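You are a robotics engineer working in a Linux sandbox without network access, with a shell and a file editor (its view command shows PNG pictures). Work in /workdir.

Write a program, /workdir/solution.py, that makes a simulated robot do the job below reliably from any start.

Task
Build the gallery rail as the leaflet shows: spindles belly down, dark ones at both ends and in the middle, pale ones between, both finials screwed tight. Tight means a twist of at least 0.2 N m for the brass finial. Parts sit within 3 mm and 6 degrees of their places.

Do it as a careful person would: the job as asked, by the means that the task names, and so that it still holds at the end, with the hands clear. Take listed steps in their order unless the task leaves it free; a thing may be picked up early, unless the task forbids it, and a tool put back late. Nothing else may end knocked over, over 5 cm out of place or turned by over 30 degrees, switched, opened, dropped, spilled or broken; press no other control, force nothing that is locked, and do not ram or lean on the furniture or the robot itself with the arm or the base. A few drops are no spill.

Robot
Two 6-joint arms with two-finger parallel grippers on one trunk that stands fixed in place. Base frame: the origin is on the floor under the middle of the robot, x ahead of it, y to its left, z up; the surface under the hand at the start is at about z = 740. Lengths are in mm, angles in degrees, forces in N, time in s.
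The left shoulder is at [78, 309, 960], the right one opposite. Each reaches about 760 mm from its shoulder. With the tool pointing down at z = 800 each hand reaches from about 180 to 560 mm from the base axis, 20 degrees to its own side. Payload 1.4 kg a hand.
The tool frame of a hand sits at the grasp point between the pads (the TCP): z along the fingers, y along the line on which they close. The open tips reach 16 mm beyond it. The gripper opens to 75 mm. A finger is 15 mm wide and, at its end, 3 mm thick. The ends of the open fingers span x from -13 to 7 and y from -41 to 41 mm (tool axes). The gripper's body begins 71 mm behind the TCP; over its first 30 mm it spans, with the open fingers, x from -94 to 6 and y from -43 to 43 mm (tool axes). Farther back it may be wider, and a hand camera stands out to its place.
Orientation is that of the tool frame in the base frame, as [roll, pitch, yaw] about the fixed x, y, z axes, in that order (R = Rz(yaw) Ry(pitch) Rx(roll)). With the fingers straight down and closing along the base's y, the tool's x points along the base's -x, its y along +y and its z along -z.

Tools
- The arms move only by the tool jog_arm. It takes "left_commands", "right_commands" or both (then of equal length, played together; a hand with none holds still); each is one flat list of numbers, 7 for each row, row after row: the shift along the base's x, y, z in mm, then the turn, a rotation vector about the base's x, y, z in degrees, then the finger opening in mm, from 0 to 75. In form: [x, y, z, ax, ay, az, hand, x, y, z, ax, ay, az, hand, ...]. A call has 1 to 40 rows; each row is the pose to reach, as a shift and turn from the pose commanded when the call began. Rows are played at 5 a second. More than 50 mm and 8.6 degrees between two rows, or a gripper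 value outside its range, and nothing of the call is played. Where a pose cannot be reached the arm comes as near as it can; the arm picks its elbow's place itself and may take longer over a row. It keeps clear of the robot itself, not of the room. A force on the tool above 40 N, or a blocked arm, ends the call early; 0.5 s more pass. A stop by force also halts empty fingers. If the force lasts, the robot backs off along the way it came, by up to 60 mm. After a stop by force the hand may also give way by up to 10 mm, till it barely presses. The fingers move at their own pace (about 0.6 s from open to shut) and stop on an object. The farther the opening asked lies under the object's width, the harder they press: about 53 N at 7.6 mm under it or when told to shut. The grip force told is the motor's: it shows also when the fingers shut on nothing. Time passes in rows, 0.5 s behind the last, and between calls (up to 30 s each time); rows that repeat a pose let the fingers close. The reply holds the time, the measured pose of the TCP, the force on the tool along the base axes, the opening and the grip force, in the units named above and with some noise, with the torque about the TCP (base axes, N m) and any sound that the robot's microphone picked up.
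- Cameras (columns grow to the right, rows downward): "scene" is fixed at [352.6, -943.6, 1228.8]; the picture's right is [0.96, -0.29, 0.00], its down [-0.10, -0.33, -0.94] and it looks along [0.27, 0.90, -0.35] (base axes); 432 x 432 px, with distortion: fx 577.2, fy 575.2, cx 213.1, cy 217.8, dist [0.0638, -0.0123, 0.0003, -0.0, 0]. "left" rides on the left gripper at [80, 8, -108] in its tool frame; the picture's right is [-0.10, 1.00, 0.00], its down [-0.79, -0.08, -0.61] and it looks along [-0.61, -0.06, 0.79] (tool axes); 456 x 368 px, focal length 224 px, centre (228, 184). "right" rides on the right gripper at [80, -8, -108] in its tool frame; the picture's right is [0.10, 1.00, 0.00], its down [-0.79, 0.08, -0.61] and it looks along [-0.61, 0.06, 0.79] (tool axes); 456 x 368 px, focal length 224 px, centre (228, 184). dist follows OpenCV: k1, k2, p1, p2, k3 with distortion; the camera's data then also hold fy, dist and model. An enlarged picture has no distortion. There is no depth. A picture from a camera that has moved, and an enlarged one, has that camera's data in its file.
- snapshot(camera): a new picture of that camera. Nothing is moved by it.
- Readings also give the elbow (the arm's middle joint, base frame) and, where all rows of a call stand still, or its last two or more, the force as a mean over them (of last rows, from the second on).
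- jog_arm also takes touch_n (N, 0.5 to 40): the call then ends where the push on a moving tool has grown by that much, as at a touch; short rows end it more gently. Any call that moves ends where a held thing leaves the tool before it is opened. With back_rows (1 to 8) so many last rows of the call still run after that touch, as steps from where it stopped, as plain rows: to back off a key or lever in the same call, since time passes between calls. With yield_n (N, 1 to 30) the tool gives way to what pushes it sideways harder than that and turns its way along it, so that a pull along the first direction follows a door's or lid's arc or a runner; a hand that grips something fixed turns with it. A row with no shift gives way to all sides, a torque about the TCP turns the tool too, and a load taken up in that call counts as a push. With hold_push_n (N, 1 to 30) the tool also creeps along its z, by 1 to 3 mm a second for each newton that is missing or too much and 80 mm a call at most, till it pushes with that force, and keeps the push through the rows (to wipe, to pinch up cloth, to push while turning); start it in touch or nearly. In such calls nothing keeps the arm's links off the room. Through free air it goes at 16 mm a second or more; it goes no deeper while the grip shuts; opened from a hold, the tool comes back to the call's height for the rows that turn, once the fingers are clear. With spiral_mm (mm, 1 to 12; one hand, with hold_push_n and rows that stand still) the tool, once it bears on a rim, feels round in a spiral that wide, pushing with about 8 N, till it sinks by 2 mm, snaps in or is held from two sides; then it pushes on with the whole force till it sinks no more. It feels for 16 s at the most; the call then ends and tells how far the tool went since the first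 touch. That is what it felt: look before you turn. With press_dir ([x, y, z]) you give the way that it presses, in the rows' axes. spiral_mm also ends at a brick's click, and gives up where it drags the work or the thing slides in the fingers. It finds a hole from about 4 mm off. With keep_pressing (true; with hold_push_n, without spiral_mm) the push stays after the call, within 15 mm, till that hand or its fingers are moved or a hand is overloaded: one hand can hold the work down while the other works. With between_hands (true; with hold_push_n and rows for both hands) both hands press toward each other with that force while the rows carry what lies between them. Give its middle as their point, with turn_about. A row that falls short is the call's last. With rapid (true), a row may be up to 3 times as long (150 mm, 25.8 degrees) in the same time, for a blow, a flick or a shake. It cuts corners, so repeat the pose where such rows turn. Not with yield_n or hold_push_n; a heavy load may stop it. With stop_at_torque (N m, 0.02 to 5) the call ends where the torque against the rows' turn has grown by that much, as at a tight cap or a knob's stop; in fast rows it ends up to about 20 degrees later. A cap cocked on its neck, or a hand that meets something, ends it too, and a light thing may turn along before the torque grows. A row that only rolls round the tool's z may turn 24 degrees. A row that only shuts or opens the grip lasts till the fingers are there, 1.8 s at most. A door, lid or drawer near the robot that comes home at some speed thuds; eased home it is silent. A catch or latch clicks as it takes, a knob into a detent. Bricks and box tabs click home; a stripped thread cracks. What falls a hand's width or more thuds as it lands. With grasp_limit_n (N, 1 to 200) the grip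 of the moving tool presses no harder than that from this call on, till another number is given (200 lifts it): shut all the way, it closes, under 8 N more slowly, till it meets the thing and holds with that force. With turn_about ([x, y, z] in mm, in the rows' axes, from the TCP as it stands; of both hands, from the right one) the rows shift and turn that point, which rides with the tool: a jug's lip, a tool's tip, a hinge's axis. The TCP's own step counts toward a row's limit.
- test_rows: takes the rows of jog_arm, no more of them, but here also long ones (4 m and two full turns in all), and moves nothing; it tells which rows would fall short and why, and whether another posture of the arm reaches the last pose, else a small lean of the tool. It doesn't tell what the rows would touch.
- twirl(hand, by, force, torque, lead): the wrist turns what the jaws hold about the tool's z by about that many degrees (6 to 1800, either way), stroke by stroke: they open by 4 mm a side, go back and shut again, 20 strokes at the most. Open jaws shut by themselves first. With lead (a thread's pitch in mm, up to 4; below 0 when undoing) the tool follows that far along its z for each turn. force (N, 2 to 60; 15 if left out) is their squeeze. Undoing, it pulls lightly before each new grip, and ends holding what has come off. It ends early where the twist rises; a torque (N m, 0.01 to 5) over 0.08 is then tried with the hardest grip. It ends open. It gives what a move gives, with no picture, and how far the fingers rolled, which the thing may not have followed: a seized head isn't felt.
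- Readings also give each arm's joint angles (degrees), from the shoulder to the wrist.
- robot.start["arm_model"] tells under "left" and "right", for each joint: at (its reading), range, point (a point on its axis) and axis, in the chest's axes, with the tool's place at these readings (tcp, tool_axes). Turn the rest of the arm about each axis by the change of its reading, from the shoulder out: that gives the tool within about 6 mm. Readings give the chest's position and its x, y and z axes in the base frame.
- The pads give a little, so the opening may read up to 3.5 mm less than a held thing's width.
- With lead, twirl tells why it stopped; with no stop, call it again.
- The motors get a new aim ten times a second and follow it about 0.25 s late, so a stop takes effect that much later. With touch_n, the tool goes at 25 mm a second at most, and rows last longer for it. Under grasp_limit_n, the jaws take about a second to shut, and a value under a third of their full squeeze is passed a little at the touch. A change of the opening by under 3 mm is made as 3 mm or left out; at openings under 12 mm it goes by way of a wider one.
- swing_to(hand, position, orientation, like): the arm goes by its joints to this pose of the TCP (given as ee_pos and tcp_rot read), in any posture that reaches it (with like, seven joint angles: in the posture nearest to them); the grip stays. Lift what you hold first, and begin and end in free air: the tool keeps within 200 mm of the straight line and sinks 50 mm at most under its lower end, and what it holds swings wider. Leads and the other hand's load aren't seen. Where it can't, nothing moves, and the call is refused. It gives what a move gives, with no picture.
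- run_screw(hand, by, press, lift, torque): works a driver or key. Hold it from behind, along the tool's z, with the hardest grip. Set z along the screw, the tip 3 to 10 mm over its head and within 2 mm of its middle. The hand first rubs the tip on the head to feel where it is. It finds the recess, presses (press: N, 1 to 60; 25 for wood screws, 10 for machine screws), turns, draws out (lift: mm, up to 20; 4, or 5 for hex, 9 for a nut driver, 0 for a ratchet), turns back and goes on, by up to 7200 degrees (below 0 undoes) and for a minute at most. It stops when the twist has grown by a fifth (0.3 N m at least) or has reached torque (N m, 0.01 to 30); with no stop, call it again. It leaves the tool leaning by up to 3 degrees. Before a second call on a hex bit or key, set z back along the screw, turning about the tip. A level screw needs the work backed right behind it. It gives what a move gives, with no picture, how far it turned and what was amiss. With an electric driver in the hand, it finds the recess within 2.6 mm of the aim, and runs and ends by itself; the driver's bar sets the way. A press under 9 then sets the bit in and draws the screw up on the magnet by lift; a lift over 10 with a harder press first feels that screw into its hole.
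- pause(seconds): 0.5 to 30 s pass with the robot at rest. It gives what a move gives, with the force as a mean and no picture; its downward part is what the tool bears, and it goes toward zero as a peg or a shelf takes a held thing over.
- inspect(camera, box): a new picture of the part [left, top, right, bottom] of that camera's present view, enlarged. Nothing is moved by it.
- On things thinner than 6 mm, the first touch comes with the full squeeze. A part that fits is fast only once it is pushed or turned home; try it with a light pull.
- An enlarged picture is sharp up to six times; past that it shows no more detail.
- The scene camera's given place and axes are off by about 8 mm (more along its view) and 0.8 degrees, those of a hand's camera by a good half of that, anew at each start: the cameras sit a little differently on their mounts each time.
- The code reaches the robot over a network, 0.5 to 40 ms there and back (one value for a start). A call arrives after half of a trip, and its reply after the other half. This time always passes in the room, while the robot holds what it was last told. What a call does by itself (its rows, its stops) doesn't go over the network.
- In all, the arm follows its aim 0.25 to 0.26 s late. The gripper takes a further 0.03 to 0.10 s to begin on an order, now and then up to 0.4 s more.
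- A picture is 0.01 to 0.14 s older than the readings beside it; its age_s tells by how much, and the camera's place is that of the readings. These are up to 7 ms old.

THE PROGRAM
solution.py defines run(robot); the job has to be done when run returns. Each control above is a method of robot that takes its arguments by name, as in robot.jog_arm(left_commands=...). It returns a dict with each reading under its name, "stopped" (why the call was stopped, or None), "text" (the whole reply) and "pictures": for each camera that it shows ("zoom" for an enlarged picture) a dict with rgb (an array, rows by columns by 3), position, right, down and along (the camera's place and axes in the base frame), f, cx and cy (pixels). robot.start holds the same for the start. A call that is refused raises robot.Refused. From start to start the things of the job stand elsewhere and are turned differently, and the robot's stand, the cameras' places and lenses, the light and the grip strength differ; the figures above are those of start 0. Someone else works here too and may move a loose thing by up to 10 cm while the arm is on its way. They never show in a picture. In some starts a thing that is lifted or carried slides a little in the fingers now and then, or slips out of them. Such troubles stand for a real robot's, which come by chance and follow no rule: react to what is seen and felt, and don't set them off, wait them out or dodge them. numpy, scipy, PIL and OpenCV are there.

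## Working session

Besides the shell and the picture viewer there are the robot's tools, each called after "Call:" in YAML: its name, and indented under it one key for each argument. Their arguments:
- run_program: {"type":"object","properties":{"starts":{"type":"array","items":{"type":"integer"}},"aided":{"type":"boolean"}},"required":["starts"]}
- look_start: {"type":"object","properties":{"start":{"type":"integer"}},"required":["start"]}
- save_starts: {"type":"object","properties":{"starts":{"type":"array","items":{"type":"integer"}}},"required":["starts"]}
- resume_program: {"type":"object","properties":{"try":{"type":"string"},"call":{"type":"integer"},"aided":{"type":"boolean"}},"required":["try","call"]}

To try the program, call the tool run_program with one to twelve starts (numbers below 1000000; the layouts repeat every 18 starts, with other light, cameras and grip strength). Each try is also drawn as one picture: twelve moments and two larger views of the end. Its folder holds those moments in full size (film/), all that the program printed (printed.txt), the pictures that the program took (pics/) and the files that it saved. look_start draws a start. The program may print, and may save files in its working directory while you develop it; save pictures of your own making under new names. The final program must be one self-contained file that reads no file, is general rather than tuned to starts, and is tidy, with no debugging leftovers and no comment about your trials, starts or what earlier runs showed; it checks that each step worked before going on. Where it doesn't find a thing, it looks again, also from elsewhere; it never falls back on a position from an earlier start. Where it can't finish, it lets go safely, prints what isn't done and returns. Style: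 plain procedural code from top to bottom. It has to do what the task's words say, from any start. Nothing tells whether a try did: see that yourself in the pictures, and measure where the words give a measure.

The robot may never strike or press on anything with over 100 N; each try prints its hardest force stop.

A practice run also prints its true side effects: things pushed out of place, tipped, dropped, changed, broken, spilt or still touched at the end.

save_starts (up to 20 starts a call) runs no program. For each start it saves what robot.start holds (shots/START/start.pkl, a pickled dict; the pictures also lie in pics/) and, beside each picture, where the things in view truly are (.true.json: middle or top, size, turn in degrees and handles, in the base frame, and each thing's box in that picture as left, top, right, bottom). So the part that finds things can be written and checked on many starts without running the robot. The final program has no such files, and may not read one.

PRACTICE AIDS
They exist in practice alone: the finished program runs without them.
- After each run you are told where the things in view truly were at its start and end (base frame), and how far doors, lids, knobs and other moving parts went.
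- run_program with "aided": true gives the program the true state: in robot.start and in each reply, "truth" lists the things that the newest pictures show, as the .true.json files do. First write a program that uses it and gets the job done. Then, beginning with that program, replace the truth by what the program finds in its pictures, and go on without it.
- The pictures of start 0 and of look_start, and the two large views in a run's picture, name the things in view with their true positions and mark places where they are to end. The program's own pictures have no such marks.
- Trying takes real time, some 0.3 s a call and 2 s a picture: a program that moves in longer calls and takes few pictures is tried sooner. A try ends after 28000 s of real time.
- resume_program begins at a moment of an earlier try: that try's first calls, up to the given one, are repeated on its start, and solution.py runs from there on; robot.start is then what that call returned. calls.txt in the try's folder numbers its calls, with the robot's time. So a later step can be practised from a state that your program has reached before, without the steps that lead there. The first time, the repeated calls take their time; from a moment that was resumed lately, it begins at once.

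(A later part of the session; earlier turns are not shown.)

View /workdir/runs/002_start1/pics/000_scene.png

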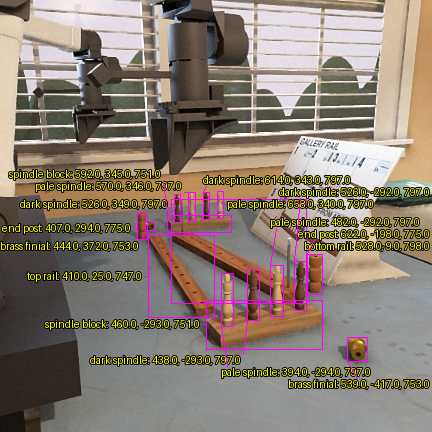

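```bash
cd /workdir; mkdir -p dev out; cat > dev/tab.py <<'E'
import json,pickle,numpy as np
from PIL import Image
for s in range(18):
    th={}
    for c in ['scene','left','right']:
        for t in json.load(open(f'shots/{s}/pics/000_{c}.true.json'))['things']:
            th[(t['name'],tuple(t['centre']))]=t
    d=pickle.load(open(f'shots/{s}/start.pkl','rb'))
    print('== start',s,'L',d['left_ee_pos'],'R',d['right_ee_pos'],'cam',d['pictures']['scene']['position'],d['pictures']['scene']['along'], d['pictures']['scene']['f'], d['chest position'])
    for k in sorted(th):
        t=th[k]
        print('   ',t['name'],t['centre'],t['size'],t['yaw'],t['tilt'],t['foot_top_z'],{a:b for a,b in t.items() if a not in('name','centre','size','yaw','tilt','foot_top_z','box')} or '')
for c in ['scene','left','right']:
  for h in range(2):
    ims=[pickle.load(open(f'shots/{s}/start.pkl','rb'))['pictures'][c]['rgb'] for s in range(h*9,h*9+9)]
    Image.fromarray(np.vstack([np.hstack(ims[i*3:i*3+3]) for i in range(3)])).save(f'out/m_{c}{h}.png')
E
python3 dev/tab.py
```

```text
== start 0 L [284.3, 433.9, 1008.3] R [238.2, -491.1, 1030.3] cam [ 352.6 -943.6 1228.8] [ 0.2694  0.8988 -0.3459] 577.2 [-0.2, -0.0, 960.1]
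    bottom rail [662.0, -15.0, 798.0] [470.0, 50.0, 115.0] -96.0 0 [740.0, 855.0] 
    brass finial [551.0, 377.0, 753.0] [26.0, 26.0, 35.0] 33.0 92 [739.0, 767.0] 
    brass finial [696.0, -361.0, 757.0] [26.0, 26.0, 35.0] -68.0 0 [740.0, 775.0] 
    dark spindle [477.0, -309.0, 797.0] [18.0, 18.0, 94.0] -89.0 0 [750.0, 844.0] 
    dark spindle [478.0, 302.0, 797.0] [18.0, 18.0, 94.0] -88.0 0 [750.0, 844.0] 
    dark spindle [565.0, -307.0, 797.0] [18.0, 18.0, 94.0] -89.0 0 [750.0, 844.0] 
    dark spindle [566.0, 306.0, 797.0] [18.0, 18.0, 94.0] -88.0 0 [750.0, 844.0] 
    end post [400.0, 56.0, 775.0] [24.0, 24.0, 70.0] 37.0 0 [740.0, 810.0] 
    end post [445.0, -205.0, 775.0] [24.0, 24.0, 70.0] 162.0 0 [740.0, 810.0] 
    pale spindle [433.0, -310.0, 797.0] [18.0, 18.0, 94.0] -89.0 0 [750.0, 844.0] 
    pale spindle [521.0, -308.0, 797.0] [18.0, 18.0, 94.0] -89.0 0 [750.0, 844.0] 
    pale spindle [522.0, 304.0, 797.0] [18.0, 18.0, 94.0] -88.0 0 [750.0, 844.0] 
    pale spindle [609.0, 307.0, 797.0] [18.0, 18.0, 94.0] -88.0 0 [750.0, 844.0] 
    spindle block [499.0, -308.0, 751.0] [56.0, 180.0, 22.0] -89.0 0 [740.0, 762.0] 
    spindle block [544.0, 305.0, 751.0] [56.0, 180.0, 22.0] -88.0 0 [740.0, 762.0] 
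    top rail [555.0, 2.0, 747.0] [470.0, 32.0, 14.0] -94.0 0 [740.0, 754.0] 
== start 1 L [282.2, 435.7, 1008.2] R [324.6, -224.8, 1010.0] cam [ 126.9 -878.2 1091.8] [ 0.3682  0.8999 -0.2338] 453.1 [-0.0, 0.1, 960.1]
    bottom rail [528.0, 9.0, 798.0] [470.0, 50.0, 115.0] -82.0 0 [740.0, 855.0] 
    brass finial [444.0, 372.0, 753.0] [26.0, 26.0, 35.0] 116.0 92 [739.0, 767.0] 
    brass finial [539.0, -417.0, 753.0] [26.0, 26.0, 35.0] 56.0 92 [739.0, 767.0] 
    dark spindle [438.0, -293.0, 797.0] [18.0, 18.0, 94.0] -89.0 0 [750.0, 844.0] 
    dark spindle [526.0, -292.0, 797.0] [18.0, 18.0, 94.0] -89.0 0 [750.0, 844.0] 
    dark spindle [526.0, 349.0, 797.0] [18.0, 18.0, 94.0] -94.0 0 [750.0, 844.0] 
    dark spindle [614.0, 343.0, 797.0] [18.0, 18.0, 94.0] -94.0 0 [750.0, 844.0] 
    end post [407.0, 294.0, 775.0] [24.0, 24.0, 70.0] 152.0 0 [740.0, 810.0] 
    end post [622.0, -198.0, 775.0] [24.0, 24.0, 70.0] -121.0 0 [740.0, 810.0] 
    pale spindle [394.0, -294.0, 797.0] [18.0, 18.0, 94.0] -89.0 0 [750.0, 844.0] 
    pale spindle [482.0, -292.0, 797.0] [18.0, 18.0, 94.0] -89.0 0 [750.0, 844.0] 
    pale spindle [570.0, 346.0, 797.0] [18.0, 18.0, 94.0] -94.0 0 [750.0, 844.0] 
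    pale spindle [658.0, 340.0, 797.0] [18.0, 18.0, 94.0] -94.0 0 [750.0, 844.0] 
    spindle block [460.0, -293.0, 751.0] [56.0, 180.0, 22.0] -89.0 0 [740.0, 762.0] 
    spindle block [592.0, 345.0, 751.0] [56.0, 180.0, 22.0] -94.0 0 [740.0, 762.0] 
    top rail [410.0, 25.0, 747.0] [470.0, 32.0, 14.0] -95.0 0 [740.0, 754.0] 
== start 2 L [303.3, 389.5, 1008.5] R [313.6, -338.7, 1009.8] cam [ -154.5 -1542.2  1228.7] [ 0.4167  0.8812 -0.2235] 577.2 [0.1, -0.1, 960.0]
    bottom rail [541.0, -82.0, 798.0] [470.0, 50.0, 115.0] -89.0 0 [740.0, 855.0] 
    brass finial [355.0, -424.0, 753.0] [26.0, 26.0, 35.0] 70.0 92 [739.0, 767.0] 
    brass finial [362.0, 245.0, 757.0] [26.0, 26.0, 35.0] -58.0 0 [740.0, 775.0] 
    dark spindle [450.0, 231.0, 797.0] [18.0, 18.0, 94.0] -88.0 0 [750.0, 844.0] 
    dark spindle [470.0, -393.0, 797.0] [18.0, 18.0, 94.0] -98.0 0 [750.0, 844.0] 
    dark spindle [538.0, 235.0, 797.0] [18.0, 18.0, 94.0] -88.0 0 [750.0, 844.0] 
    dark spindle [557.0, -405.0, 797.0] [18.0, 18.0, 94.0] -98.0 0 [750.0, 844.0] 
    end post [621.0, 86.0, 775.0] [24.0, 24.0, 70.0] 100.0 0 [740.0, 810.0] 
    end post [736.0, -357.0, 775.0] [24.0, 24.0, 70.0] 25.0 0 [740.0, 810.0] 
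    pale spindle [426.0, -387.0, 797.0] [18.0, 18.0, 94.0] -98.0 0 [750.0, 844.0] 
    pale spindle [494.0, 233.0, 797.0] [18.0, 18.0, 94.0] -88.0 0 [750.0, 844.0] 
    pale spindle [513.0, -399.0, 797.0] [18.0, 18.0, 94.0] -98.0 0 [750.0, 844.0] 
    pale spindle [582.0, 237.0, 797.0] [18.0, 18.0, 94.0] -88.0 0 [750.0, 844.0] 
    spindle block [491.0, -396.0, 751.0] [56.0, 180.0, 22.0] -98.0 0 [740.0, 762.0] 
    spindle block [516.0, 234.0, 751.0] [56.0, 180.0, 22.0] -88.0 0 [740.0, 762.0] 
    top rail [440.0, -79.0, 747.0] [470.0, 32.0, 14.0] -93.0 0 [740.0, 754.0] 
== start 3 L [297.5, 401.1, 1006.7] R [212.1, -514.1, 1009.8] cam [ -307.3 -1565.5  1241.2] [ 0.4709  0.8485 -0.2414] 577.2 [0.1, 0.0, 959.8]
    bottom rail [563.0, -80.0, 798.0] [470.0, 50.0, 115.0] -92.0 0 [740.0, 855.0] 
    brass finial [405.0, -521.0, 757.0] [26.0, 26.0, 35.0] -111.0 0 [740.0, 775.0] 
    brass finial [580.0, 343.0, 757.0] [26.0, 26.0, 35.0] -111.0 0 [740.0, 775.0] 
    dark spindle [464.0, -406.0, 797.0] [18.0, 18.0, 94.0] -105.0 0 [750.0, 844.0] 
    dark spindle [466.0, 235.0, 797.0] [18.0, 18.0, 94.0] -92.0 0 [750.0, 844.0] 
    dark spindle [549.0, -429.0, 797.0] [18.0, 18.0, 94.0] -105.0 0 [750.0, 844.0] 
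    dark spindle [554.0, 232.0, 797.0] [18.0, 18.0, 94.0] -92.0 0 [750.0, 844.0] 
    end post [347.0, 120.0, 775.0] [24.0, 24.0, 70.0] 148.0 0 [740.0, 810.0] 
    end post [628.0, -301.0, 775.0] [24.0, 24.0, 70.0] -129.0 0 [740.0, 810.0] 
    pale spindle [422.0, -395.0, 797.0] [18.0, 18.0, 94.0] -105.0 0 [750.0, 844.0] 
    pale spindle [507.0, -417.0, 797.0] [18.0, 18.0, 94.0] -105.0 0 [750.0, 844.0] 
    pale spindle [510.0, 234.0, 797.0] [18.0, 18.0, 94.0] -92.0 0 [750.0, 844.0] 
    pale spindle [598.0, 231.0, 797.0] [18.0, 18.0, 94.0] -92.0 0 [750.0, 844.0] 
    spindle block [486.0, -412.0, 751.0] [56.0, 180.0, 22.0] -105.0 0 [740.0, 762.0] 
    spindle block [532.0, 233.0, 751.0] [56.0, 180.0, 22.0] -92.0 0 [740.0, 762.0] 
    top rail [461.0, -74.0, 747.0] [470.0, 32.0, 14.0] -91.0 0 [740.0, 754.0] 
== start 4 L [307.3, 298.1, 1009.7] R [293.6, -329.4, 1010.0] cam [ 207.9 -984.5 1165.7] [ 0.1802  0.9247 -0.3352] 398.0 [-0.0, 0.1, 960.0]
    bottom rail [541.0, -85.0, 798.0] [470.0, 50.0, 115.0] -82.0 0 [740.0, 855.0] 
    brass finial [478.0, 341.0, 757.0] [26.0, 26.0, 35.0] -91.0 0 [740.0, 775.0] 
    brass finial [511.0, -472.0, 757.0] [26.0, 26.0, 35.0] -116.0 0 [740.0, 775.0] 
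    dark spindle [509.0, 199.0, 797.0] [18.0, 18.0, 94.0] -86.0 0 [750.0, 844.0] 
    dark spindle [511.0, -401.0, 797.0] [18.0, 18.0, 94.0] -91.0 0 [750.0, 844.0] 
    dark spindle [596.0, 206.0, 797.0] [18.0, 18.0, 94.0] -86.0 0 [750.0, 844.0] 
    dark spindle [599.0, -402.0, 797.0] [18.0, 18.0, 94.0] -91.0 0 [750.0, 844.0] 
    end post [341.0, -504.0, 775.0] [24.0, 24.0, 70.0] -78.0 0 [740.0, 810.0] 
    end post [561.0, 291.0, 775.0] [24.0, 24.0, 70.0] 78.0 0 [740.0, 810.0] 
    pale spindle [467.0, -401.0, 797.0] [18.0, 18.0, 94.0] -91.0 0 [750.0, 844.0] 
    pale spindle [552.0, 203.0, 797.0] [18.0, 18.0, 94.0] -86.0 0 [750.0, 844.0] 
    pale spindle [555.0, -402.0, 797.0] [18.0, 18.0, 94.0] -91.0 0 [750.0, 844.0] 
    pale spindle [640.0, 209.0, 797.0] [18.0, 18.0, 94.0] -86.0 0 [750.0, 844.0] 
    spindle block [533.0, -401.0, 751.0] [56.0, 180.0, 22.0] -91.0 0 [740.0, 762.0] 
    spindle block [574.0, 204.0, 751.0] [56.0, 180.0, 22.0] -86.0 0 [740.0, 762.0] 
    top rail [412.0, -76.0, 747.0] [470.0, 32.0, 14.0] -82.0 0 [740.0, 754.0] 
== start 5 L [299.7, 147.9, 1010.6] R [253.7, -470.3, 1007.1] cam [ 359.8 -932.6 1176.9] [ 0.2     0.9313 -0.3044] 577.2 [0.1, -0.0, 960.1]
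    bottom rail [636.0, 22.0, 798.0] [470.0, 50.0, 115.0] -93.0 0 [740.0, 855.0] 
    brass finial [400.0, -296.0, 757.0] [26.0, 26.0, 35.0] -62.0 0 [740.0, 775.0] 
    brass finial [442.0, 410.0, 753.0] [26.0, 26.0, 35.0] 179.0 92 [739.0, 767.0] 
    dark spindle [448.0, 346.0, 797.0] [18.0, 18.0, 94.0] -98.0 0 [750.0, 844.0] 
    dark spindle [505.0, -270.0, 797.0] [18.0, 18.0, 94.0] -89.0 0 [750.0, 844.0] 
    dark spindle [536.0, 335.0, 797.0] [18.0, 18.0, 94.0] -98.0 0 [750.0, 844.0] 
    dark spindle [593.0, -268.0, 797.0] [18.0, 18.0, 94.0] -89.0 0 [750.0, 844.0] 
    end post [523.0, 159.0, 775.0] [24.0, 24.0, 70.0] 108.0 0 [740.0, 810.0] 
    end post [524.0, -44.0, 775.0] [24.0, 24.0, 70.0] -75.0 0 [740.0, 810.0] 
    pale spindle [461.0, -272.0, 797.0] [18.0, 18.0, 94.0] -89.0 0 [750.0, 844.0] 
    pale spindle [492.0, 341.0, 797.0] [18.0, 18.0, 94.0] -98.0 0 [750.0, 844.0] 
    pale spindle [549.0, -269.0, 797.0] [18.0, 18.0, 94.0] -89.0 0 [750.0, 844.0] 
    pale spindle [579.0, 329.0, 797.0] [18.0, 18.0, 94.0] -98.0 0 [750.0, 844.0] 
    spindle block [514.0, 338.0, 751.0] [56.0, 180.0, 22.0] -98.0 0 [740.0, 762.0] 
    spindle block [527.0, -270.0, 751.0] [56.0, 180.0, 22.0] -89.0 0 [740.0, 762.0] 
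    top rail [445.0, 35.0, 747.0] [470.0, 32.0, 14.0] -83.0 0 [740.0, 754.0] 
== start 6 L [284.6, 429.6, 1008.5] R [236.3, -497.2, 1010.8] cam [ -914.7 -1560.4  1735.9] [ 0.6134  0.684  -0.3949] 577.2 [-0.0, 0.1, 960.1]
    bottom rail [552.0, -20.0, 798.0] [470.0, 50.0, 115.0] -85.0 0 [740.0, 855.0] 
    brass finial [478.0, 390.0, 753.0] [26.0, 26.0, 35.0] 48.0 92 [739.0, 767.0] 
    brass finial [519.0, -445.0, 757.0] [26.0, 26.0, 35.0] -61.0 0 [740.0, 775.0] 
    dark spindle [467.0, 308.0, 797.0] [18.0, 18.0, 94.0] -92.0 0 [750.0, 844.0] 
    dark spindle [491.0, -317.0, 797.0] [18.0, 18.0, 94.0] -88.0 0 [750.0, 844.0] 
    dark spindle [555.0, 306.0, 797.0] [18.0, 18.0, 94.0] -92.0 0 [750.0, 844.0] 
    dark spindle [579.0, -314.0, 797.0] [18.0, 18.0, 94.0] -88.0 0 [750.0, 844.0] 
    end post [315.0, 289.0, 775.0] [24.0, 24.0, 70.0] 29.0 0 [740.0, 810.0] 
    end post [774.0, -261.0, 775.0] [24.0, 24.0, 70.0] -41.0 0 [740.0, 810.0] 
    pale spindle [447.0, -319.0, 797.0] [18.0, 18.0, 94.0] -88.0 0 [750.0, 844.0] 
    pale spindle [511.0, 307.0, 797.0] [18.0, 18.0, 94.0] -92.0 0 [750.0, 844.0] 
    pale spindle [535.0, -316.0, 797.0] [18.0, 18.0, 94.0] -88.0 0 [750.0, 844.0] 
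    pale spindle [599.0, 304.0, 797.0] [18.0, 18.0, 94.0] -92.0 0 [750.0, 844.0] 
    spindle block [513.0, -317.0, 751.0] [56.0, 180.0, 22.0] -88.0 0 [740.0, 762.0] 
    spindle block [533.0, 306.0, 751.0] [56.0, 180.0, 22.0] -92.0 0 [740.0, 762.0] 
    top rail [437.0, 10.0, 747.0] [470.0, 32.0, 14.0] -100.0 0 [740.0, 754.0] 
== start 7 L [290.3, 426.2, 1012.2] R [231.4, -500.7, 1008.8] cam [ -121.2 -1607.   1316.5] [ 0.362   0.8991 -0.2462] 577.2 [0.1, 0.0, 960.0]
    bottom rail [599.0, -46.0, 798.0] [470.0, 50.0, 115.0] -96.0 0 [740.0, 855.0] 
    brass finial [499.0, 374.0, 757.0] [26.0, 26.0, 35.0] -56.0 0 [740.0, 775.0] 
    brass finial [507.0, -430.0, 757.0] [26.0, 26.0, 35.0] -89.0 0 [740.0, 775.0] 
    dark spindle [522.0, 255.0, 797.0] [18.0, 18.0, 94.0] -85.0 0 [750.0, 844.0] 
    dark spindle [538.0, -347.0, 797.0] [18.0, 18.0, 94.0] -96.0 0 [750.0, 844.0] 
    dark spindle [609.0, 263.0, 797.0] [18.0, 18.0, 94.0] -85.0 0 [750.0, 844.0] 
    dark spindle [625.0, -357.0, 797.0] [18.0, 18.0, 94.0] -96.0 0 [750.0, 844.0] 
    end post [365.0, -156.0, 775.0] [24.0, 24.0, 70.0] 176.0 0 [740.0, 810.0] 
    end post [505.0, 189.0, 775.0] [24.0, 24.0, 70.0] -50.0 0 [740.0, 810.0] 
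    pale spindle [494.0, -343.0, 797.0] [18.0, 18.0, 94.0] -96.0 0 [750.0, 844.0] 
    pale spindle [566.0, 259.0, 797.0] [18.0, 18.0, 94.0] -85.0 0 [750.0, 844.0] 
    pale spindle [581.0, -352.0, 797.0] [18.0, 18.0, 94.0] -96.0 0 [750.0, 844.0] 
    pale spindle [653.0, 267.0, 797.0] [18.0, 18.0, 94.0] -85.0 0 [750.0, 844.0] 
    spindle block [560.0, -350.0, 751.0] [56.0, 180.0, 22.0] -96.0 0 [740.0, 762.0] 
    spindle block [588.0, 261.0, 751.0] [56.0, 180.0, 22.0] -85.0 0 [740.0, 762.0] 
    top rail [435.0, -55.0, 747.0] [470.0, 32.0, 14.0] -89.0 0 [740.0, 754.0] 
== start 8 L [281.8, 432.2, 1006.7] R [295.1, -156.7, 1010.3] cam [ 116.4 -841.6 1135.8] [ 0.4157  0.8603 -0.2952] 501.8 [0.2, -0.0, 960.0]
    bottom rail [546.0, 29.0, 798.0] [470.0, 50.0, 115.0] -85.0 0 [740.0, 855.0] 
    brass finial [466.0, 404.0, 753.0] [26.0, 26.0, 35.0] 62.0 92 [739.0, 767.0] 
    brass finial [506.0, -417.0, 753.0] [26.0, 26.0, 35.0] -61.0 92 [739.0, 767.0] 
    dark spindle [464.0, 310.0, 797.0] [18.0, 18.0, 94.0] -90.0 0 [750.0, 844.0] 
    dark spindle [491.0, -337.0, 797.0] [18.0, 18.0, 94.0] -89.0 0 [750.0, 844.0] 
    dark spindle [552.0, 310.0, 797.0] [18.0, 18.0, 94.0] -90.0 0 [750.0, 844.0] 
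    dark spindle [579.0, -336.0, 797.0] [18.0, 18.0, 94.0] -89.0 0 [750.0, 844.0] 
    end post [533.0, 372.0, 775.0] [24.0, 24.0, 70.0] 49.0 0 [740.0, 810.0] 
    end post [673.0, -270.0, 775.0] [24.0, 24.0, 70.0] 128.0 0 [740.0, 810.0] 
    pale spindle [447.0, -338.0, 797.0] [18.0, 18.0, 94.0] -89.0 0 [750.0, 844.0] 
    pale spindle [508.0, 310.0, 797.0] [18.0, 18.0, 94.0] -90.0 0 [750.0, 844.0] 
    pale spindle [535.0, -337.0, 797.0] [18.0, 18.0, 94.0] -89.0 0 [750.0, 844.0] 
    pale spindle [596.0, 310.0, 797.0] [18.0, 18.0, 94.0] -90.0 0 [750.0, 844.0] 
    spindle block [513.0, -337.0, 751.0] [56.0, 180.0, 22.0] -89.0 0 [740.0, 762.0] 
    spindle block [530.0, 310.0, 751.0] [56.0, 180.0, 22.0] -90.0 0 [740.0, 762.0] 
    top rail [432.0, -1.0, 747.0] [470.0, 32.0, 14.0] -95.0 0 [740.0, 754.0] 
== start 9 L [296.0, 399.7, 1005.3] R [209.5, -511.9, 1009.5] cam [ 200.4  193.1 1833.1] [ 0.1873 -0.2349 -0.9538] 376.4 [-0.0, -0.1, 959.9]
    bottom rail [591.0, -51.0, 798.0] [470.0, 50.0, 115.0] -97.0 0 [740.0, 855.0] 
    brass finial [364.0, 346.0, 757.0] [26.0, 26.0, 35.0] -92.0 0 [740.0, 775.0] 
    brass finial [371.0, -456.0, 757.0] [26.0, 26.0, 35.0] -123.0 0 [740.0, 775.0] 
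    dark spindle [388.0, 288.0, 797.0] [18.0, 18.0, 94.0] -90.0 0 [750.0, 844.0] 
    dark spindle [476.0, 287.0, 797.0] [18.0, 18.0, 94.0] -90.0 0 [750.0, 844.0] 
    dark spindle [513.0, -382.0, 797.0] [18.0, 18.0, 94.0] -91.0 0 [750.0, 844.0] 
    dark spindle [601.0, -384.0, 797.0] [18.0, 18.0, 94.0] -91.0 0 [750.0, 844.0] 
    end post [422.0, -321.0, 775.0] [24.0, 24.0, 70.0] -66.0 0 [740.0, 810.0] 
    end post [548.0, 352.0, 775.0] [24.0, 24.0, 70.0] -149.0 0 [740.0, 810.0] 
    pale spindle [432.0, 288.0, 797.0] [18.0, 18.0, 94.0] -90.0 0 [750.0, 844.0] 
    pale spindle [469.0, -381.0, 797.0] [18.0, 18.0, 94.0] -91.0 0 [750.0, 844.0] 
    pale spindle [520.0, 287.0, 797.0] [18.0, 18.0, 94.0] -90.0 0 [750.0, 844.0] 
    pale spindle [557.0, -383.0, 797.0] [18.0, 18.0, 94.0] -91.0 0 [750.0, 844.0] 
    spindle block [454.0, 287.0, 751.0] [56.0, 180.0, 22.0] -90.0 0 [740.0, 762.0] 
    spindle block [535.0, -382.0, 751.0] [56.0, 180.0, 22.0] -91.0 0 [740.0, 762.0] 
    top rail [444.0, -3.0, 747.0] [470.0, 32.0, 14.0] -82.0 0 [740.0, 754.0] 
== start 10 L [299.0, 151.9, 1010.4] R [256.7, -466.6, 1007.5] cam [ -625.6 -1224.3  1591.1] [ 0.6209  0.6714 -0.4046] 577.2 [-0.1, 0.0, 960.2]
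    bottom rail [572.0, 119.0, 798.0] [470.0, 50.0, 115.0] -95.0 0 [740.0, 855.0] 
    brass finial [450.0, -323.0, 757.0] [26.0, 26.0, 35.0] -99.0 0 [740.0, 775.0] 
    brass finial [492.0, 485.0, 753.0] [26.0, 26.0, 35.0] 19.0 92 [739.0, 767.0] 
    dark spindle [369.0, 414.0, 797.0] [18.0, 18.0, 94.0] -87.0 0 [750.0, 844.0] 
    dark spindle [398.0, -217.0, 797.0] [18.0, 18.0, 94.0] -82.0 0 [750.0, 844.0] 
    dark spindle [457.0, 419.0, 797.0] [18.0, 18.0, 94.0] -87.0 0 [750.0, 844.0] 
    dark spindle [485.0, -204.0, 797.0] [18.0, 18.0, 94.0] -82.0 0 [750.0, 844.0] 
    end post [602.0, -350.0, 775.0] [24.0, 24.0, 70.0] -3.0 0 [740.0, 810.0] 
    end post [658.0, 475.0, 775.0] [24.0, 24.0, 70.0] -123.0 0 [740.0, 810.0] 
    pale spindle [354.0, -223.0, 797.0] [18.0, 18.0, 94.0] -82.0 0 [750.0, 844.0] 
    pale spindle [413.0, 417.0, 797.0] [18.0, 18.0, 94.0] -87.0 0 [750.0, 844.0] 
    pale spindle [441.0, -211.0, 797.0] [18.0, 18.0, 94.0] -82.0 0 [750.0, 844.0] 
    pale spindle [501.0, 422.0, 797.0] [18.0, 18.0, 94.0] -87.0 0 [750.0, 844.0] 
    spindle block [420.0, -214.0, 751.0] [56.0, 180.0, 22.0] -82.0 0 [740.0, 762.0] 
    spindle block [435.0, 418.0, 751.0] [56.0, 180.0, 22.0] -87.0 0 [740.0, 762.0] 
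    top rail [417.0, 97.0, 747.0] [470.0, 32.0, 14.0] -95.0 0 [740.0, 754.0] 
== start 11 L [278.2, 440.4, 1008.6] R [243.7, -484.7, 1009.4] cam [ 108.1   16.  1845. ] [ 0.3391 -0.0562 -0.9391] 304.4 [-0.1, -0.1, 960.1]
    bottom rail [538.0, 24.0, 798.0] [470.0, 50.0, 115.0] -86.0 0 [740.0, 855.0] 
    brass finial [498.0, 423.0, 753.0] [26.0, 26.0, 35.0] 69.0 92 [739.0, 767.0] 
    brass finial [567.0, -410.0, 753.0] [26.0, 26.0, 35.0] 152.0 92 [739.0, 767.0] 
    dark spindle [464.0, 310.0, 797.0] [18.0, 18.0, 94.0] -90.0 0 [750.0, 844.0] 
    dark spindle [475.0, -293.0, 797.0] [18.0, 18.0, 94.0] -95.0 0 [750.0, 844.0] 
    dark spindle [552.0, 310.0, 797.0] [18.0, 18.0, 94.0] -90.0 0 [750.0, 844.0] 
    dark spindle [562.0, -301.0, 797.0] [18.0, 18.0, 94.0] -95.0 0 [750.0, 844.0] 
    end post [286.0, 433.0, 775.0] [24.0, 24.0, 70.0] -43.0 0 [740.0, 810.0] 
    end post [640.0, -233.0, 775.0] [24.0, 24.0, 70.0] 41.0 0 [740.0, 810.0] 
    pale spindle [431.0, -288.0, 797.0] [18.0, 18.0, 94.0] -95.0 0 [750.0, 844.0] 
    pale spindle [508.0, 310.0, 797.0] [18.0, 18.0, 94.0] -90.0 0 [750.0, 844.0] 
    pale spindle [519.0, -297.0, 797.0] [18.0, 18.0, 94.0] -95.0 0 [750.0, 844.0] 
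    pale spindle [596.0, 310.0, 797.0] [18.0, 18.0, 94.0] -90.0 0 [750.0, 844.0] 
    spindle block [497.0, -295.0, 751.0] [56.0, 180.0, 22.0] -95.0 0 [740.0, 762.0] 
    spindle block [530.0, 310.0, 751.0] [56.0, 180.0, 22.0] -90.0 0 [740.0, 762.0] 
    top rail [402.0, 0.0, 747.0] [470.0, 32.0, 14.0] -97.0 0 [740.0, 754.0] 
== start 12 L [270.1, 448.0, 1007.7] R [251.7, -479.1, 1008.7] cam [  18.8 -134.4 2237.2] [ 0.2643  0.1241 -0.9564] 533.2 [-0.1, 0.2, 960.0]
    bottom rail [550.0, 41.0, 798.0] [470.0, 50.0, 115.0] -103.0 0 [740.0, 855.0] 
    brass finial [485.0, 486.0, 757.0] [26.0, 26.0, 35.0] -98.0 0 [740.0, 775.0] 
    brass finial [597.0, -371.0, 757.0] [26.0, 26.0, 35.0] -121.0 0 [740.0, 775.0] 
    dark spindle [435.0, -253.0, 797.0] [18.0, 18.0, 94.0] -84.0 0 [750.0, 844.0] 
    dark spindle [445.0, 361.0, 797.0] [18.0, 18.0, 94.0] -83.0 0 [750.0, 844.0] 
    dark spindle [522.0, -243.0, 797.0] [18.0, 18.0, 94.0] -84.0 0 [750.0, 844.0] 
    dark spindle [532.0, 373.0, 797.0] [18.0, 18.0, 94.0] -83.0 0 [750.0, 844.0] 
    end post [585.0, -269.0, 775.0] [24.0, 24.0, 70.0] -6.0 0 [740.0, 810.0] 
    end post [684.0, 492.0, 775.0] [24.0, 24.0, 70.0] 108.0 0 [740.0, 810.0] 
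    pale spindle [391.0, -258.0, 797.0] [18.0, 18.0, 94.0] -84.0 0 [750.0, 844.0] 
    pale spindle [479.0, -248.0, 797.0] [18.0, 18.0, 94.0] -84.0 0 [750.0, 844.0] 
    pale spindle [489.0, 367.0, 797.0] [18.0, 18.0, 94.0] -83.0 0 [750.0, 844.0] 
    pale spindle [576.0, 378.0, 797.0] [18.0, 18.0, 94.0] -83.0 0 [750.0, 844.0] 
    spindle block [457.0, -250.0, 751.0] [56.0, 180.0, 22.0] -84.0 0 [740.0, 762.0] 
    spindle block [511.0, 370.0, 751.0] [56.0, 180.0, 22.0] -83.0 0 [740.0, 762.0] 
    top rail [414.0, 46.0, 747.0] [470.0, 32.0, 14.0] -96.0 0 [740.0, 754.0] 
== start 13 L [282.2, 436.4, 1008.1] R [237.7, -488.8, 1010.4] cam [ -445.2 -1481.5  1212.6] [ 0.5121  0.8411 -0.1743] 577.2 [-0.1, 0.1, 960.0]
    bottom rail [556.0, -9.0, 798.0] [470.0, 50.0, 115.0] -83.0 0 [740.0, 855.0] 
    brass finial [351.0, 298.0, 753.0] [26.0, 26.0, 35.0] -47.0 92 [739.0, 767.0] 
    brass finial [487.0, -404.0, 757.0] [26.0, 26.0, 35.0] -66.0 0 [740.0, 775.0] 
    dark spindle [429.0, 330.0, 797.0] [18.0, 18.0, 94.0] -102.0 0 [750.0, 844.0] 
    dark spindle [515.0, 311.0, 797.0] [18.0, 18.0, 94.0] -102.0 0 [750.0, 844.0] 
    dark spindle [572.0, -292.0, 797.0] [18.0, 18.0, 94.0] -93.0 0 [750.0, 844.0] 
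    dark spindle [660.0, -298.0, 797.0] [18.0, 18.0, 94.0] -93.0 0 [750.0, 844.0] 
    end post [301.0, -78.0, 775.0] [24.0, 24.0, 70.0] -9.0 0 [740.0, 810.0] 
    end post [547.0, 436.0, 775.0] [24.0, 24.0, 70.0] -161.0 0 [740.0, 810.0] 
    pale spindle [472.0, 321.0, 797.0] [18.0, 18.0, 94.0] -102.0 0 [750.0, 844.0] 
    pale spindle [528.0, -290.0, 797.0] [18.0, 18.0, 94.0] -93.0 0 [750.0, 844.0] 
    pale spindle [558.0, 302.0, 797.0] [18.0, 18.0, 94.0] -102.0 0 [750.0, 844.0] 
    pale spindle [616.0, -295.0, 797.0] [18.0, 18.0, 94.0] -93.0 0 [750.0, 844.0] 
    spindle block [494.0, 316.0, 751.0] [56.0, 180.0, 22.0] -102.0 0 [740.0, 762.0] 
    top rail [430.0, -68.0, 747.0] [470.0, 32.0, 14.0] -92.0 0 [740.0, 754.0] 
== start 14 L [307.6, 298.4, 1010.2] R [319.1, -324.0, 1009.8] cam [   73.8 -1005.9  1149.7] [ 0.3399  0.8984 -0.2781] 358.5 [0.1, -0.2, 959.9]
    bottom rail [567.0, -82.0, 798.0] [470.0, 50.0, 115.0] -88.0 0 [740.0, 855.0] 
    brass finial [400.0, 311.0, 753.0] [26.0, 26.0, 35.0] 95.0 92 [739.0, 767.0] 
    brass finial [581.0, -525.0, 757.0] [26.0, 26.0, 35.0] -52.0 0 [740.0, 775.0] 
    dark spindle [440.0, 205.0, 797.0] [18.0, 18.0, 94.0] -92.0 0 [750.0, 844.0] 
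    dark spindle [528.0, 202.0, 797.0] [18.0, 18.0, 94.0] -92.0 0 [750.0, 844.0] 
    dark spindle [546.0, -390.0, 797.0] [18.0, 18.0, 94.0] -87.0 0 [750.0, 844.0] 
    dark spindle [634.0, -386.0, 797.0] [18.0, 18.0, 94.0] -87.0 0 [750.0, 844.0] 
    end post [267.0, -395.0, 775.0] [24.0, 24.0, 70.0] -167.0 0 [740.0, 810.0] 
    end post [500.0, 103.0, 775.0] [24.0, 24.0, 70.0] 178.0 0 [740.0, 810.0] 
    pale spindle [484.0, 203.0, 797.0] [18.0, 18.0, 94.0] -92.0 0 [750.0, 844.0] 
    pale spindle [502.0, -392.0, 797.0] [18.0, 18.0, 94.0] -87.0 0 [750.0, 844.0] 
    pale spindle [572.0, 201.0, 797.0] [18.0, 18.0, 94.0] -92.0 0 [750.0, 844.0] 
    pale spindle [590.0, -388.0, 797.0] [18.0, 18.0, 94.0] -87.0 0 [750.0, 844.0] 
    spindle block [506.0, 203.0, 751.0] [56.0, 180.0, 22.0] -92.0 0 [740.0, 762.0] 
    spindle block [568.0, -389.0, 751.0] [56.0, 180.0, 22.0] -87.0 0 [740.0, 762.0] 
    top rail [429.0, -81.0, 747.0] [470.0, 32.0, 14.0] -85.0 0 [740.0, 754.0] 
== start 15 L [263.8, 73.8, 1010.2] R [228.4, -503.1, 1009.4] cam [ -315.5 -1493.1  1440.4] [ 0.4984  0.8004 -0.3331] 577.2 [-0.0, 0.1, 960.1]
    bottom rail [569.0, -10.0, 798.0] [470.0, 50.0, 115.0] -94.0 0 [740.0, 855.0] 
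    brass finial [518.0, -405.0, 757.0] [26.0, 26.0, 35.0] -85.0 0 [740.0, 775.0] 
    brass finial [520.0, 391.0, 757.0] [26.0, 26.0, 35.0] -59.0 0 [740.0, 775.0] 
    dark spindle [379.0, 285.0, 797.0] [18.0, 18.0, 94.0] -76.0 0 [750.0, 844.0] 
    dark spindle [457.0, -316.0, 797.0] [18.0, 18.0, 94.0] -97.0 0 [750.0, 844.0] 
    dark spindle [464.0, 306.0, 797.0] [18.0, 18.0, 94.0] -76.0 0 [750.0, 844.0] 
    dark spindle [544.0, -327.0, 797.0] [18.0, 18.0, 94.0] -97.0 0 [750.0, 844.0] 
    end post [661.0, 477.0, 775.0] [24.0, 24.0, 70.0] 175.0 0 [740.0, 810.0] 
    end post [737.0, -379.0, 775.0] [24.0, 24.0, 70.0] -160.0 0 [740.0, 810.0] 
    pale spindle [413.0, -311.0, 797.0] [18.0, 18.0, 94.0] -97.0 0 [750.0, 844.0] 
    pale spindle [422.0, 295.0, 797.0] [18.0, 18.0, 94.0] -76.0 0 [750.0, 844.0] 
    pale spindle [501.0, -322.0, 797.0] [18.0, 18.0, 94.0] -97.0 0 [750.0, 844.0] 
    pale spindle [507.0, 317.0, 797.0] [18.0, 18.0, 94.0] -76.0 0 [750.0, 844.0] 
    spindle block [443.0, 301.0, 751.0] [56.0, 180.0, 22.0] -76.0 0 [740.0, 762.0] 
    spindle block [479.0, -319.0, 751.0] [56.0, 180.0, 22.0] -97.0 0 [740.0, 762.0] 
    top rail [475.0, -13.0, 747.0] [470.0, 32.0, 14.0] -85.0 0 [740.0, 754.0] 
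== start 16 L [295.8, 407.1, 1010.7] R [215.6, -511.8, 1010.8] cam [ 107.1 -340.9 2179.1] [ 0.2364  0.1916 -0.9526] 478.7 [-0.2, 0.0, 960.2]
    bottom rail [570.0, -35.0, 798.0] [470.0, 50.0, 115.0] 96.0 0 [740.0, 855.0] 
    brass finial [395.0, -464.0, 753.0] [26.0, 26.0, 35.0] -75.0 92 [739.0, 767.0] 
    brass finial [458.0, 371.0, 757.0] [26.0, 26.0, 35.0] -69.0 0 [740.0, 775.0] 
    dark spindle [443.0, 258.0, 797.0] [18.0, 18.0, 94.0] -82.0 0 [750.0, 844.0] 
    dark spindle [445.0, -375.0, 797.0] [18.0, 18.0, 94.0] -80.0 0 [750.0, 844.0] 
    dark spindle [530.0, 270.0, 797.0] [18.0, 18.0, 94.0] -82.0 0 [750.0, 844.0] 
    dark spindle [531.0, -359.0, 797.0] [18.0, 18.0, 94.0] -80.0 0 [750.0, 844.0] 
    end post [668.0, 71.0, 775.0] [24.0, 24.0, 70.0] 106.0 0 [740.0, 810.0] 
    end post [710.0, -394.0, 775.0] [24.0, 24.0, 70.0] 21.0 0 [740.0, 810.0] 
    pale spindle [401.0, -383.0, 797.0] [18.0, 18.0, 94.0] -80.0 0 [750.0, 844.0] 
    pale spindle [487.0, 264.0, 797.0] [18.0, 18.0, 94.0] -82.0 0 [750.0, 844.0] 
    pale spindle [488.0, -367.0, 797.0] [18.0, 18.0, 94.0] -80.0 0 [750.0, 844.0] 
    pale spindle [574.0, 276.0, 797.0] [18.0, 18.0, 94.0] -82.0 0 [750.0, 844.0] 
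    spindle block [466.0, -371.0, 751.0] [56.0, 180.0, 22.0] -80.0 0 [740.0, 762.0] 
    spindle block [508.0, 267.0, 751.0] [56.0, 180.0, 22.0] -82.0 0 [740.0, 762.0] 
    top rail [402.0, -31.0, 747.0] [470.0, 32.0, 14.0] -92.0 0 [740.0, 754.0] 
== start 17 L [293.0, 415.5, 1007.8] R [218.3, -504.2, 1011.8] cam [-560.4 -883.1 1374.1] [ 0.7133  0.6123 -0.3411] 577.2 [-0.2, 0.1, 960.1]
    bottom rail [552.0, -31.0, 798.0] [470.0, 50.0, 115.0] -95.0 0 [740.0, 855.0] 
    brass finial [446.0, -428.0, 753.0] [26.0, 26.0, 35.0] -64.0 92 [739.0, 767.0] 
    brass finial [584.0, 383.0, 753.0] [26.0, 26.0, 35.0] -80.0 92 [739.0, 767.0] 
    dark spindle [401.0, 290.0, 797.0] [18.0, 18.0, 94.0] -94.0 0 [750.0, 844.0] 
    dark spindle [489.0, 284.0, 797.0] [18.0, 18.0, 94.0] -94.0 0 [750.0, 844.0] 
    dark spindle [494.0, -348.0, 797.0] [18.0, 18.0, 94.0] -87.0 0 [750.0, 844.0] 
    dark spindle [582.0, -344.0, 797.0] [18.0, 18.0, 94.0] -87.0 0 [750.0, 844.0] 
    end post [259.0, -303.0, 775.0] [24.0, 24.0, 70.0] 174.0 0 [740.0, 810.0] 
    end post [645.0, 76.0, 775.0] [24.0, 24.0, 70.0] -135.0 0 [740.0, 810.0] 
    pale spindle [445.0, 287.0, 797.0] [18.0, 18.0, 94.0] -94.0 0 [750.0, 844.0] 
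    pale spindle [450.0, -350.0, 797.0] [18.0, 18.0, 94.0] -87.0 0 [750.0, 844.0] 
    pale spindle [533.0, 281.0, 797.0] [18.0, 18.0, 94.0] -94.0 0 [750.0, 844.0] 
    pale spindle [538.0, -346.0, 797.0] [18.0, 18.0, 94.0] -87.0 0 [750.0, 844.0] 
    spindle block [467.0, 286.0, 751.0] [56.0, 180.0, 22.0] -94.0 0 [740.0, 762.0] 
    spindle block [516.0, -347.0, 751.0] [56.0, 180.0, 22.0] -87.0 0 [740.0, 762.0] 
    top rail [419.0, -43.0, 747.0] [470.0, 32.0, 14.0] -88.0 0 [740.0, 754.0] 
```

View /workdir/out/m_scene0.png

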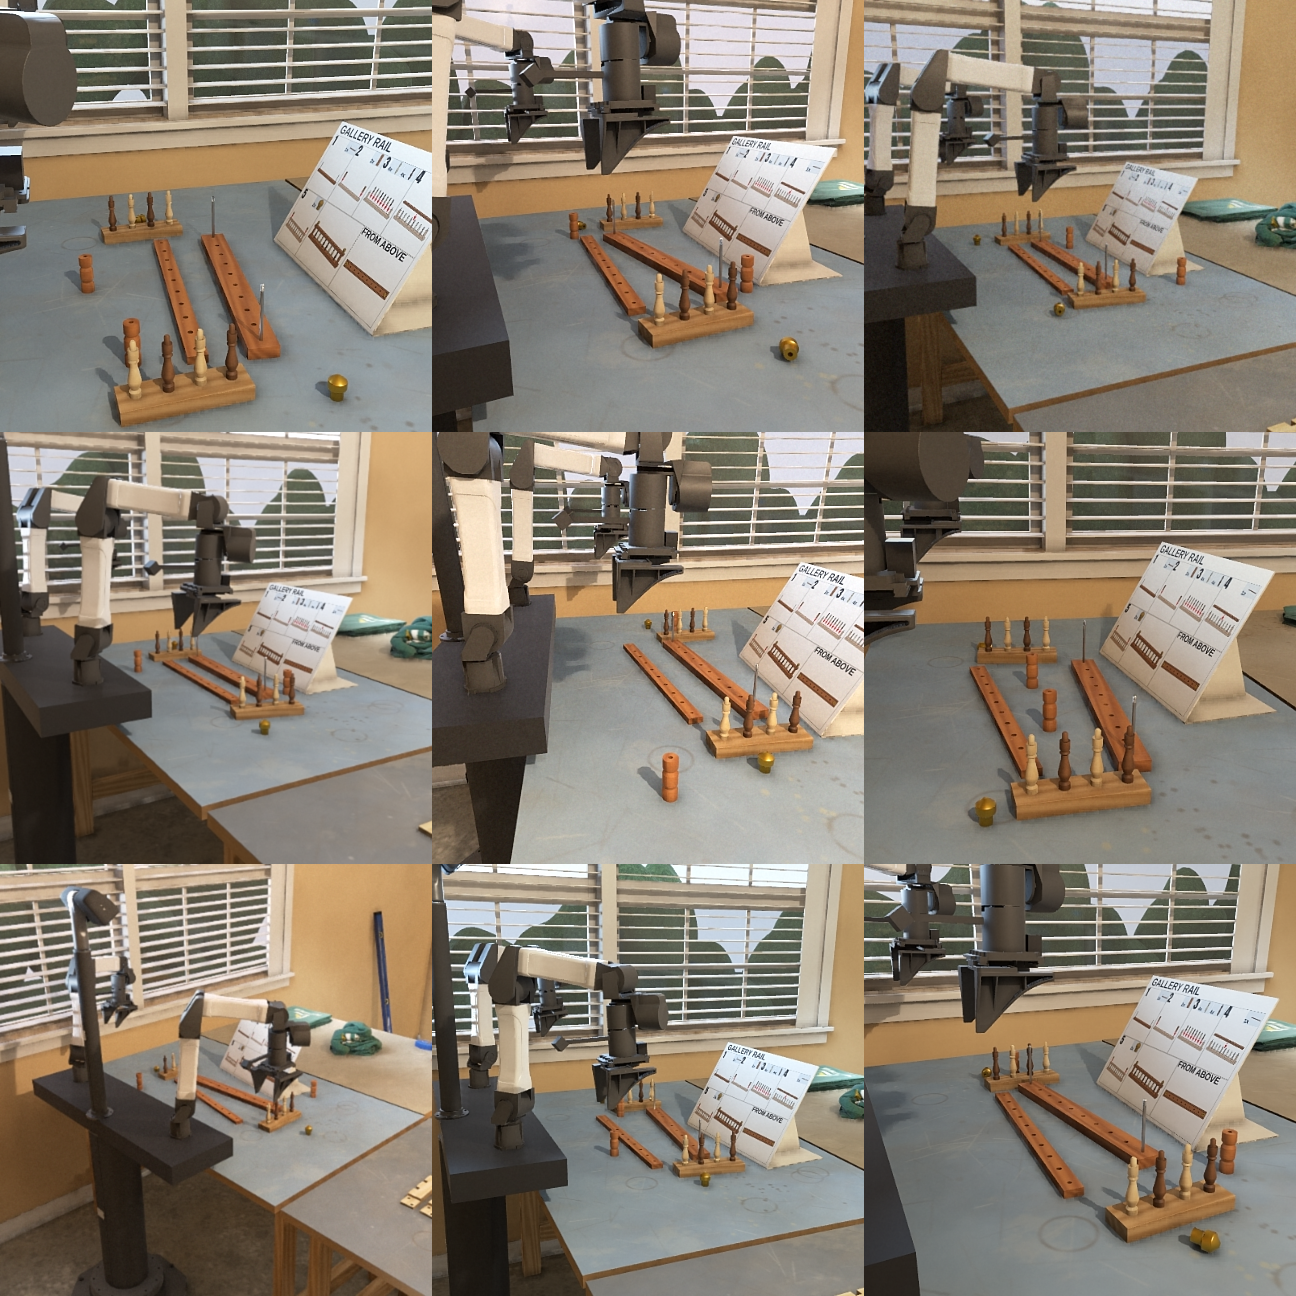

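View /workdir/out/m_scene1.png

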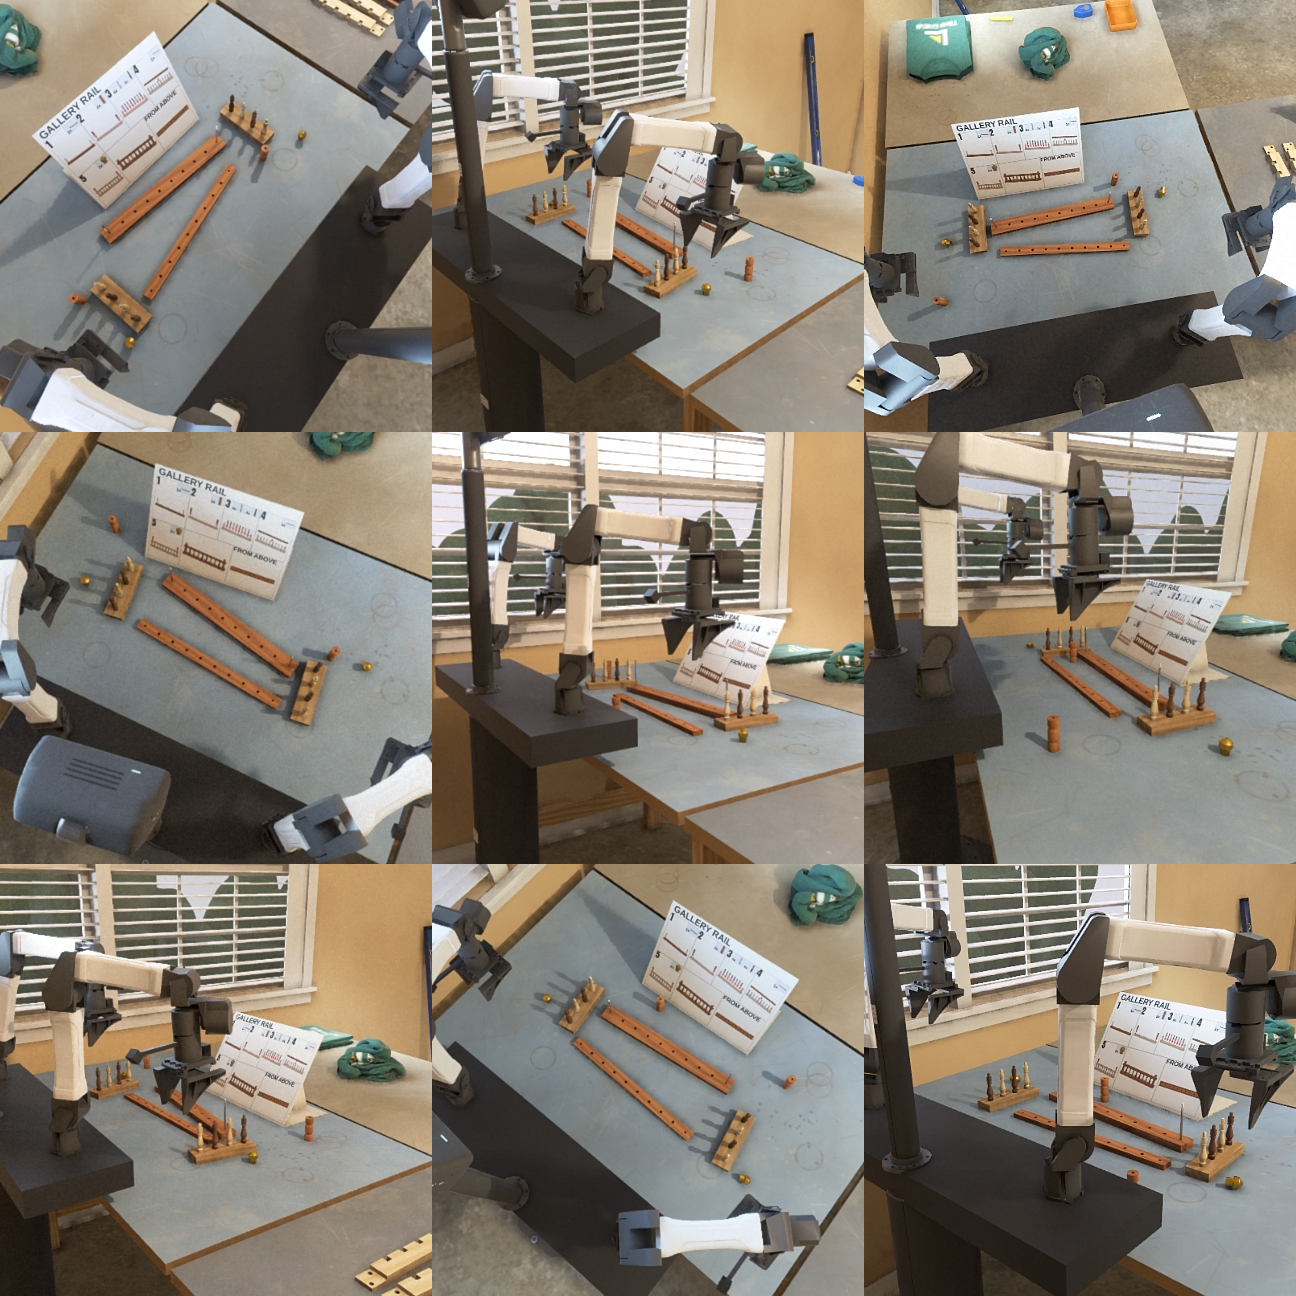

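```bash
cd /workdir; cat > solution.py <<'E'
import numpy as np
from PIL import Image
def run(robot):
    print([a for a in dir(robot) if not a.startswith('_')])
    print(robot.start.get('truth'))
    boxes=[[290,100,430,240],[250,180,400,330],[330,130,410,210],[290,120,360,190],[280,170,360,250],[110,280,270,430],[120,280,210,370],[190,260,280,380],[310,350,380,420],[60,220,130,290]]
    for i,b in enumerate(boxes):
        r=robot.inspect(camera='scene',box=b)
        if i==0: print(r['text'], {k:(v if k!='rgb' else v.shape) for k,v in r['pictures']['zoom'].items()}, r.keys())
        Image.fromarray(r['pictures']['zoom']['rgb']).save(f'z{i}.png')
E
```

```text
(no output)
```

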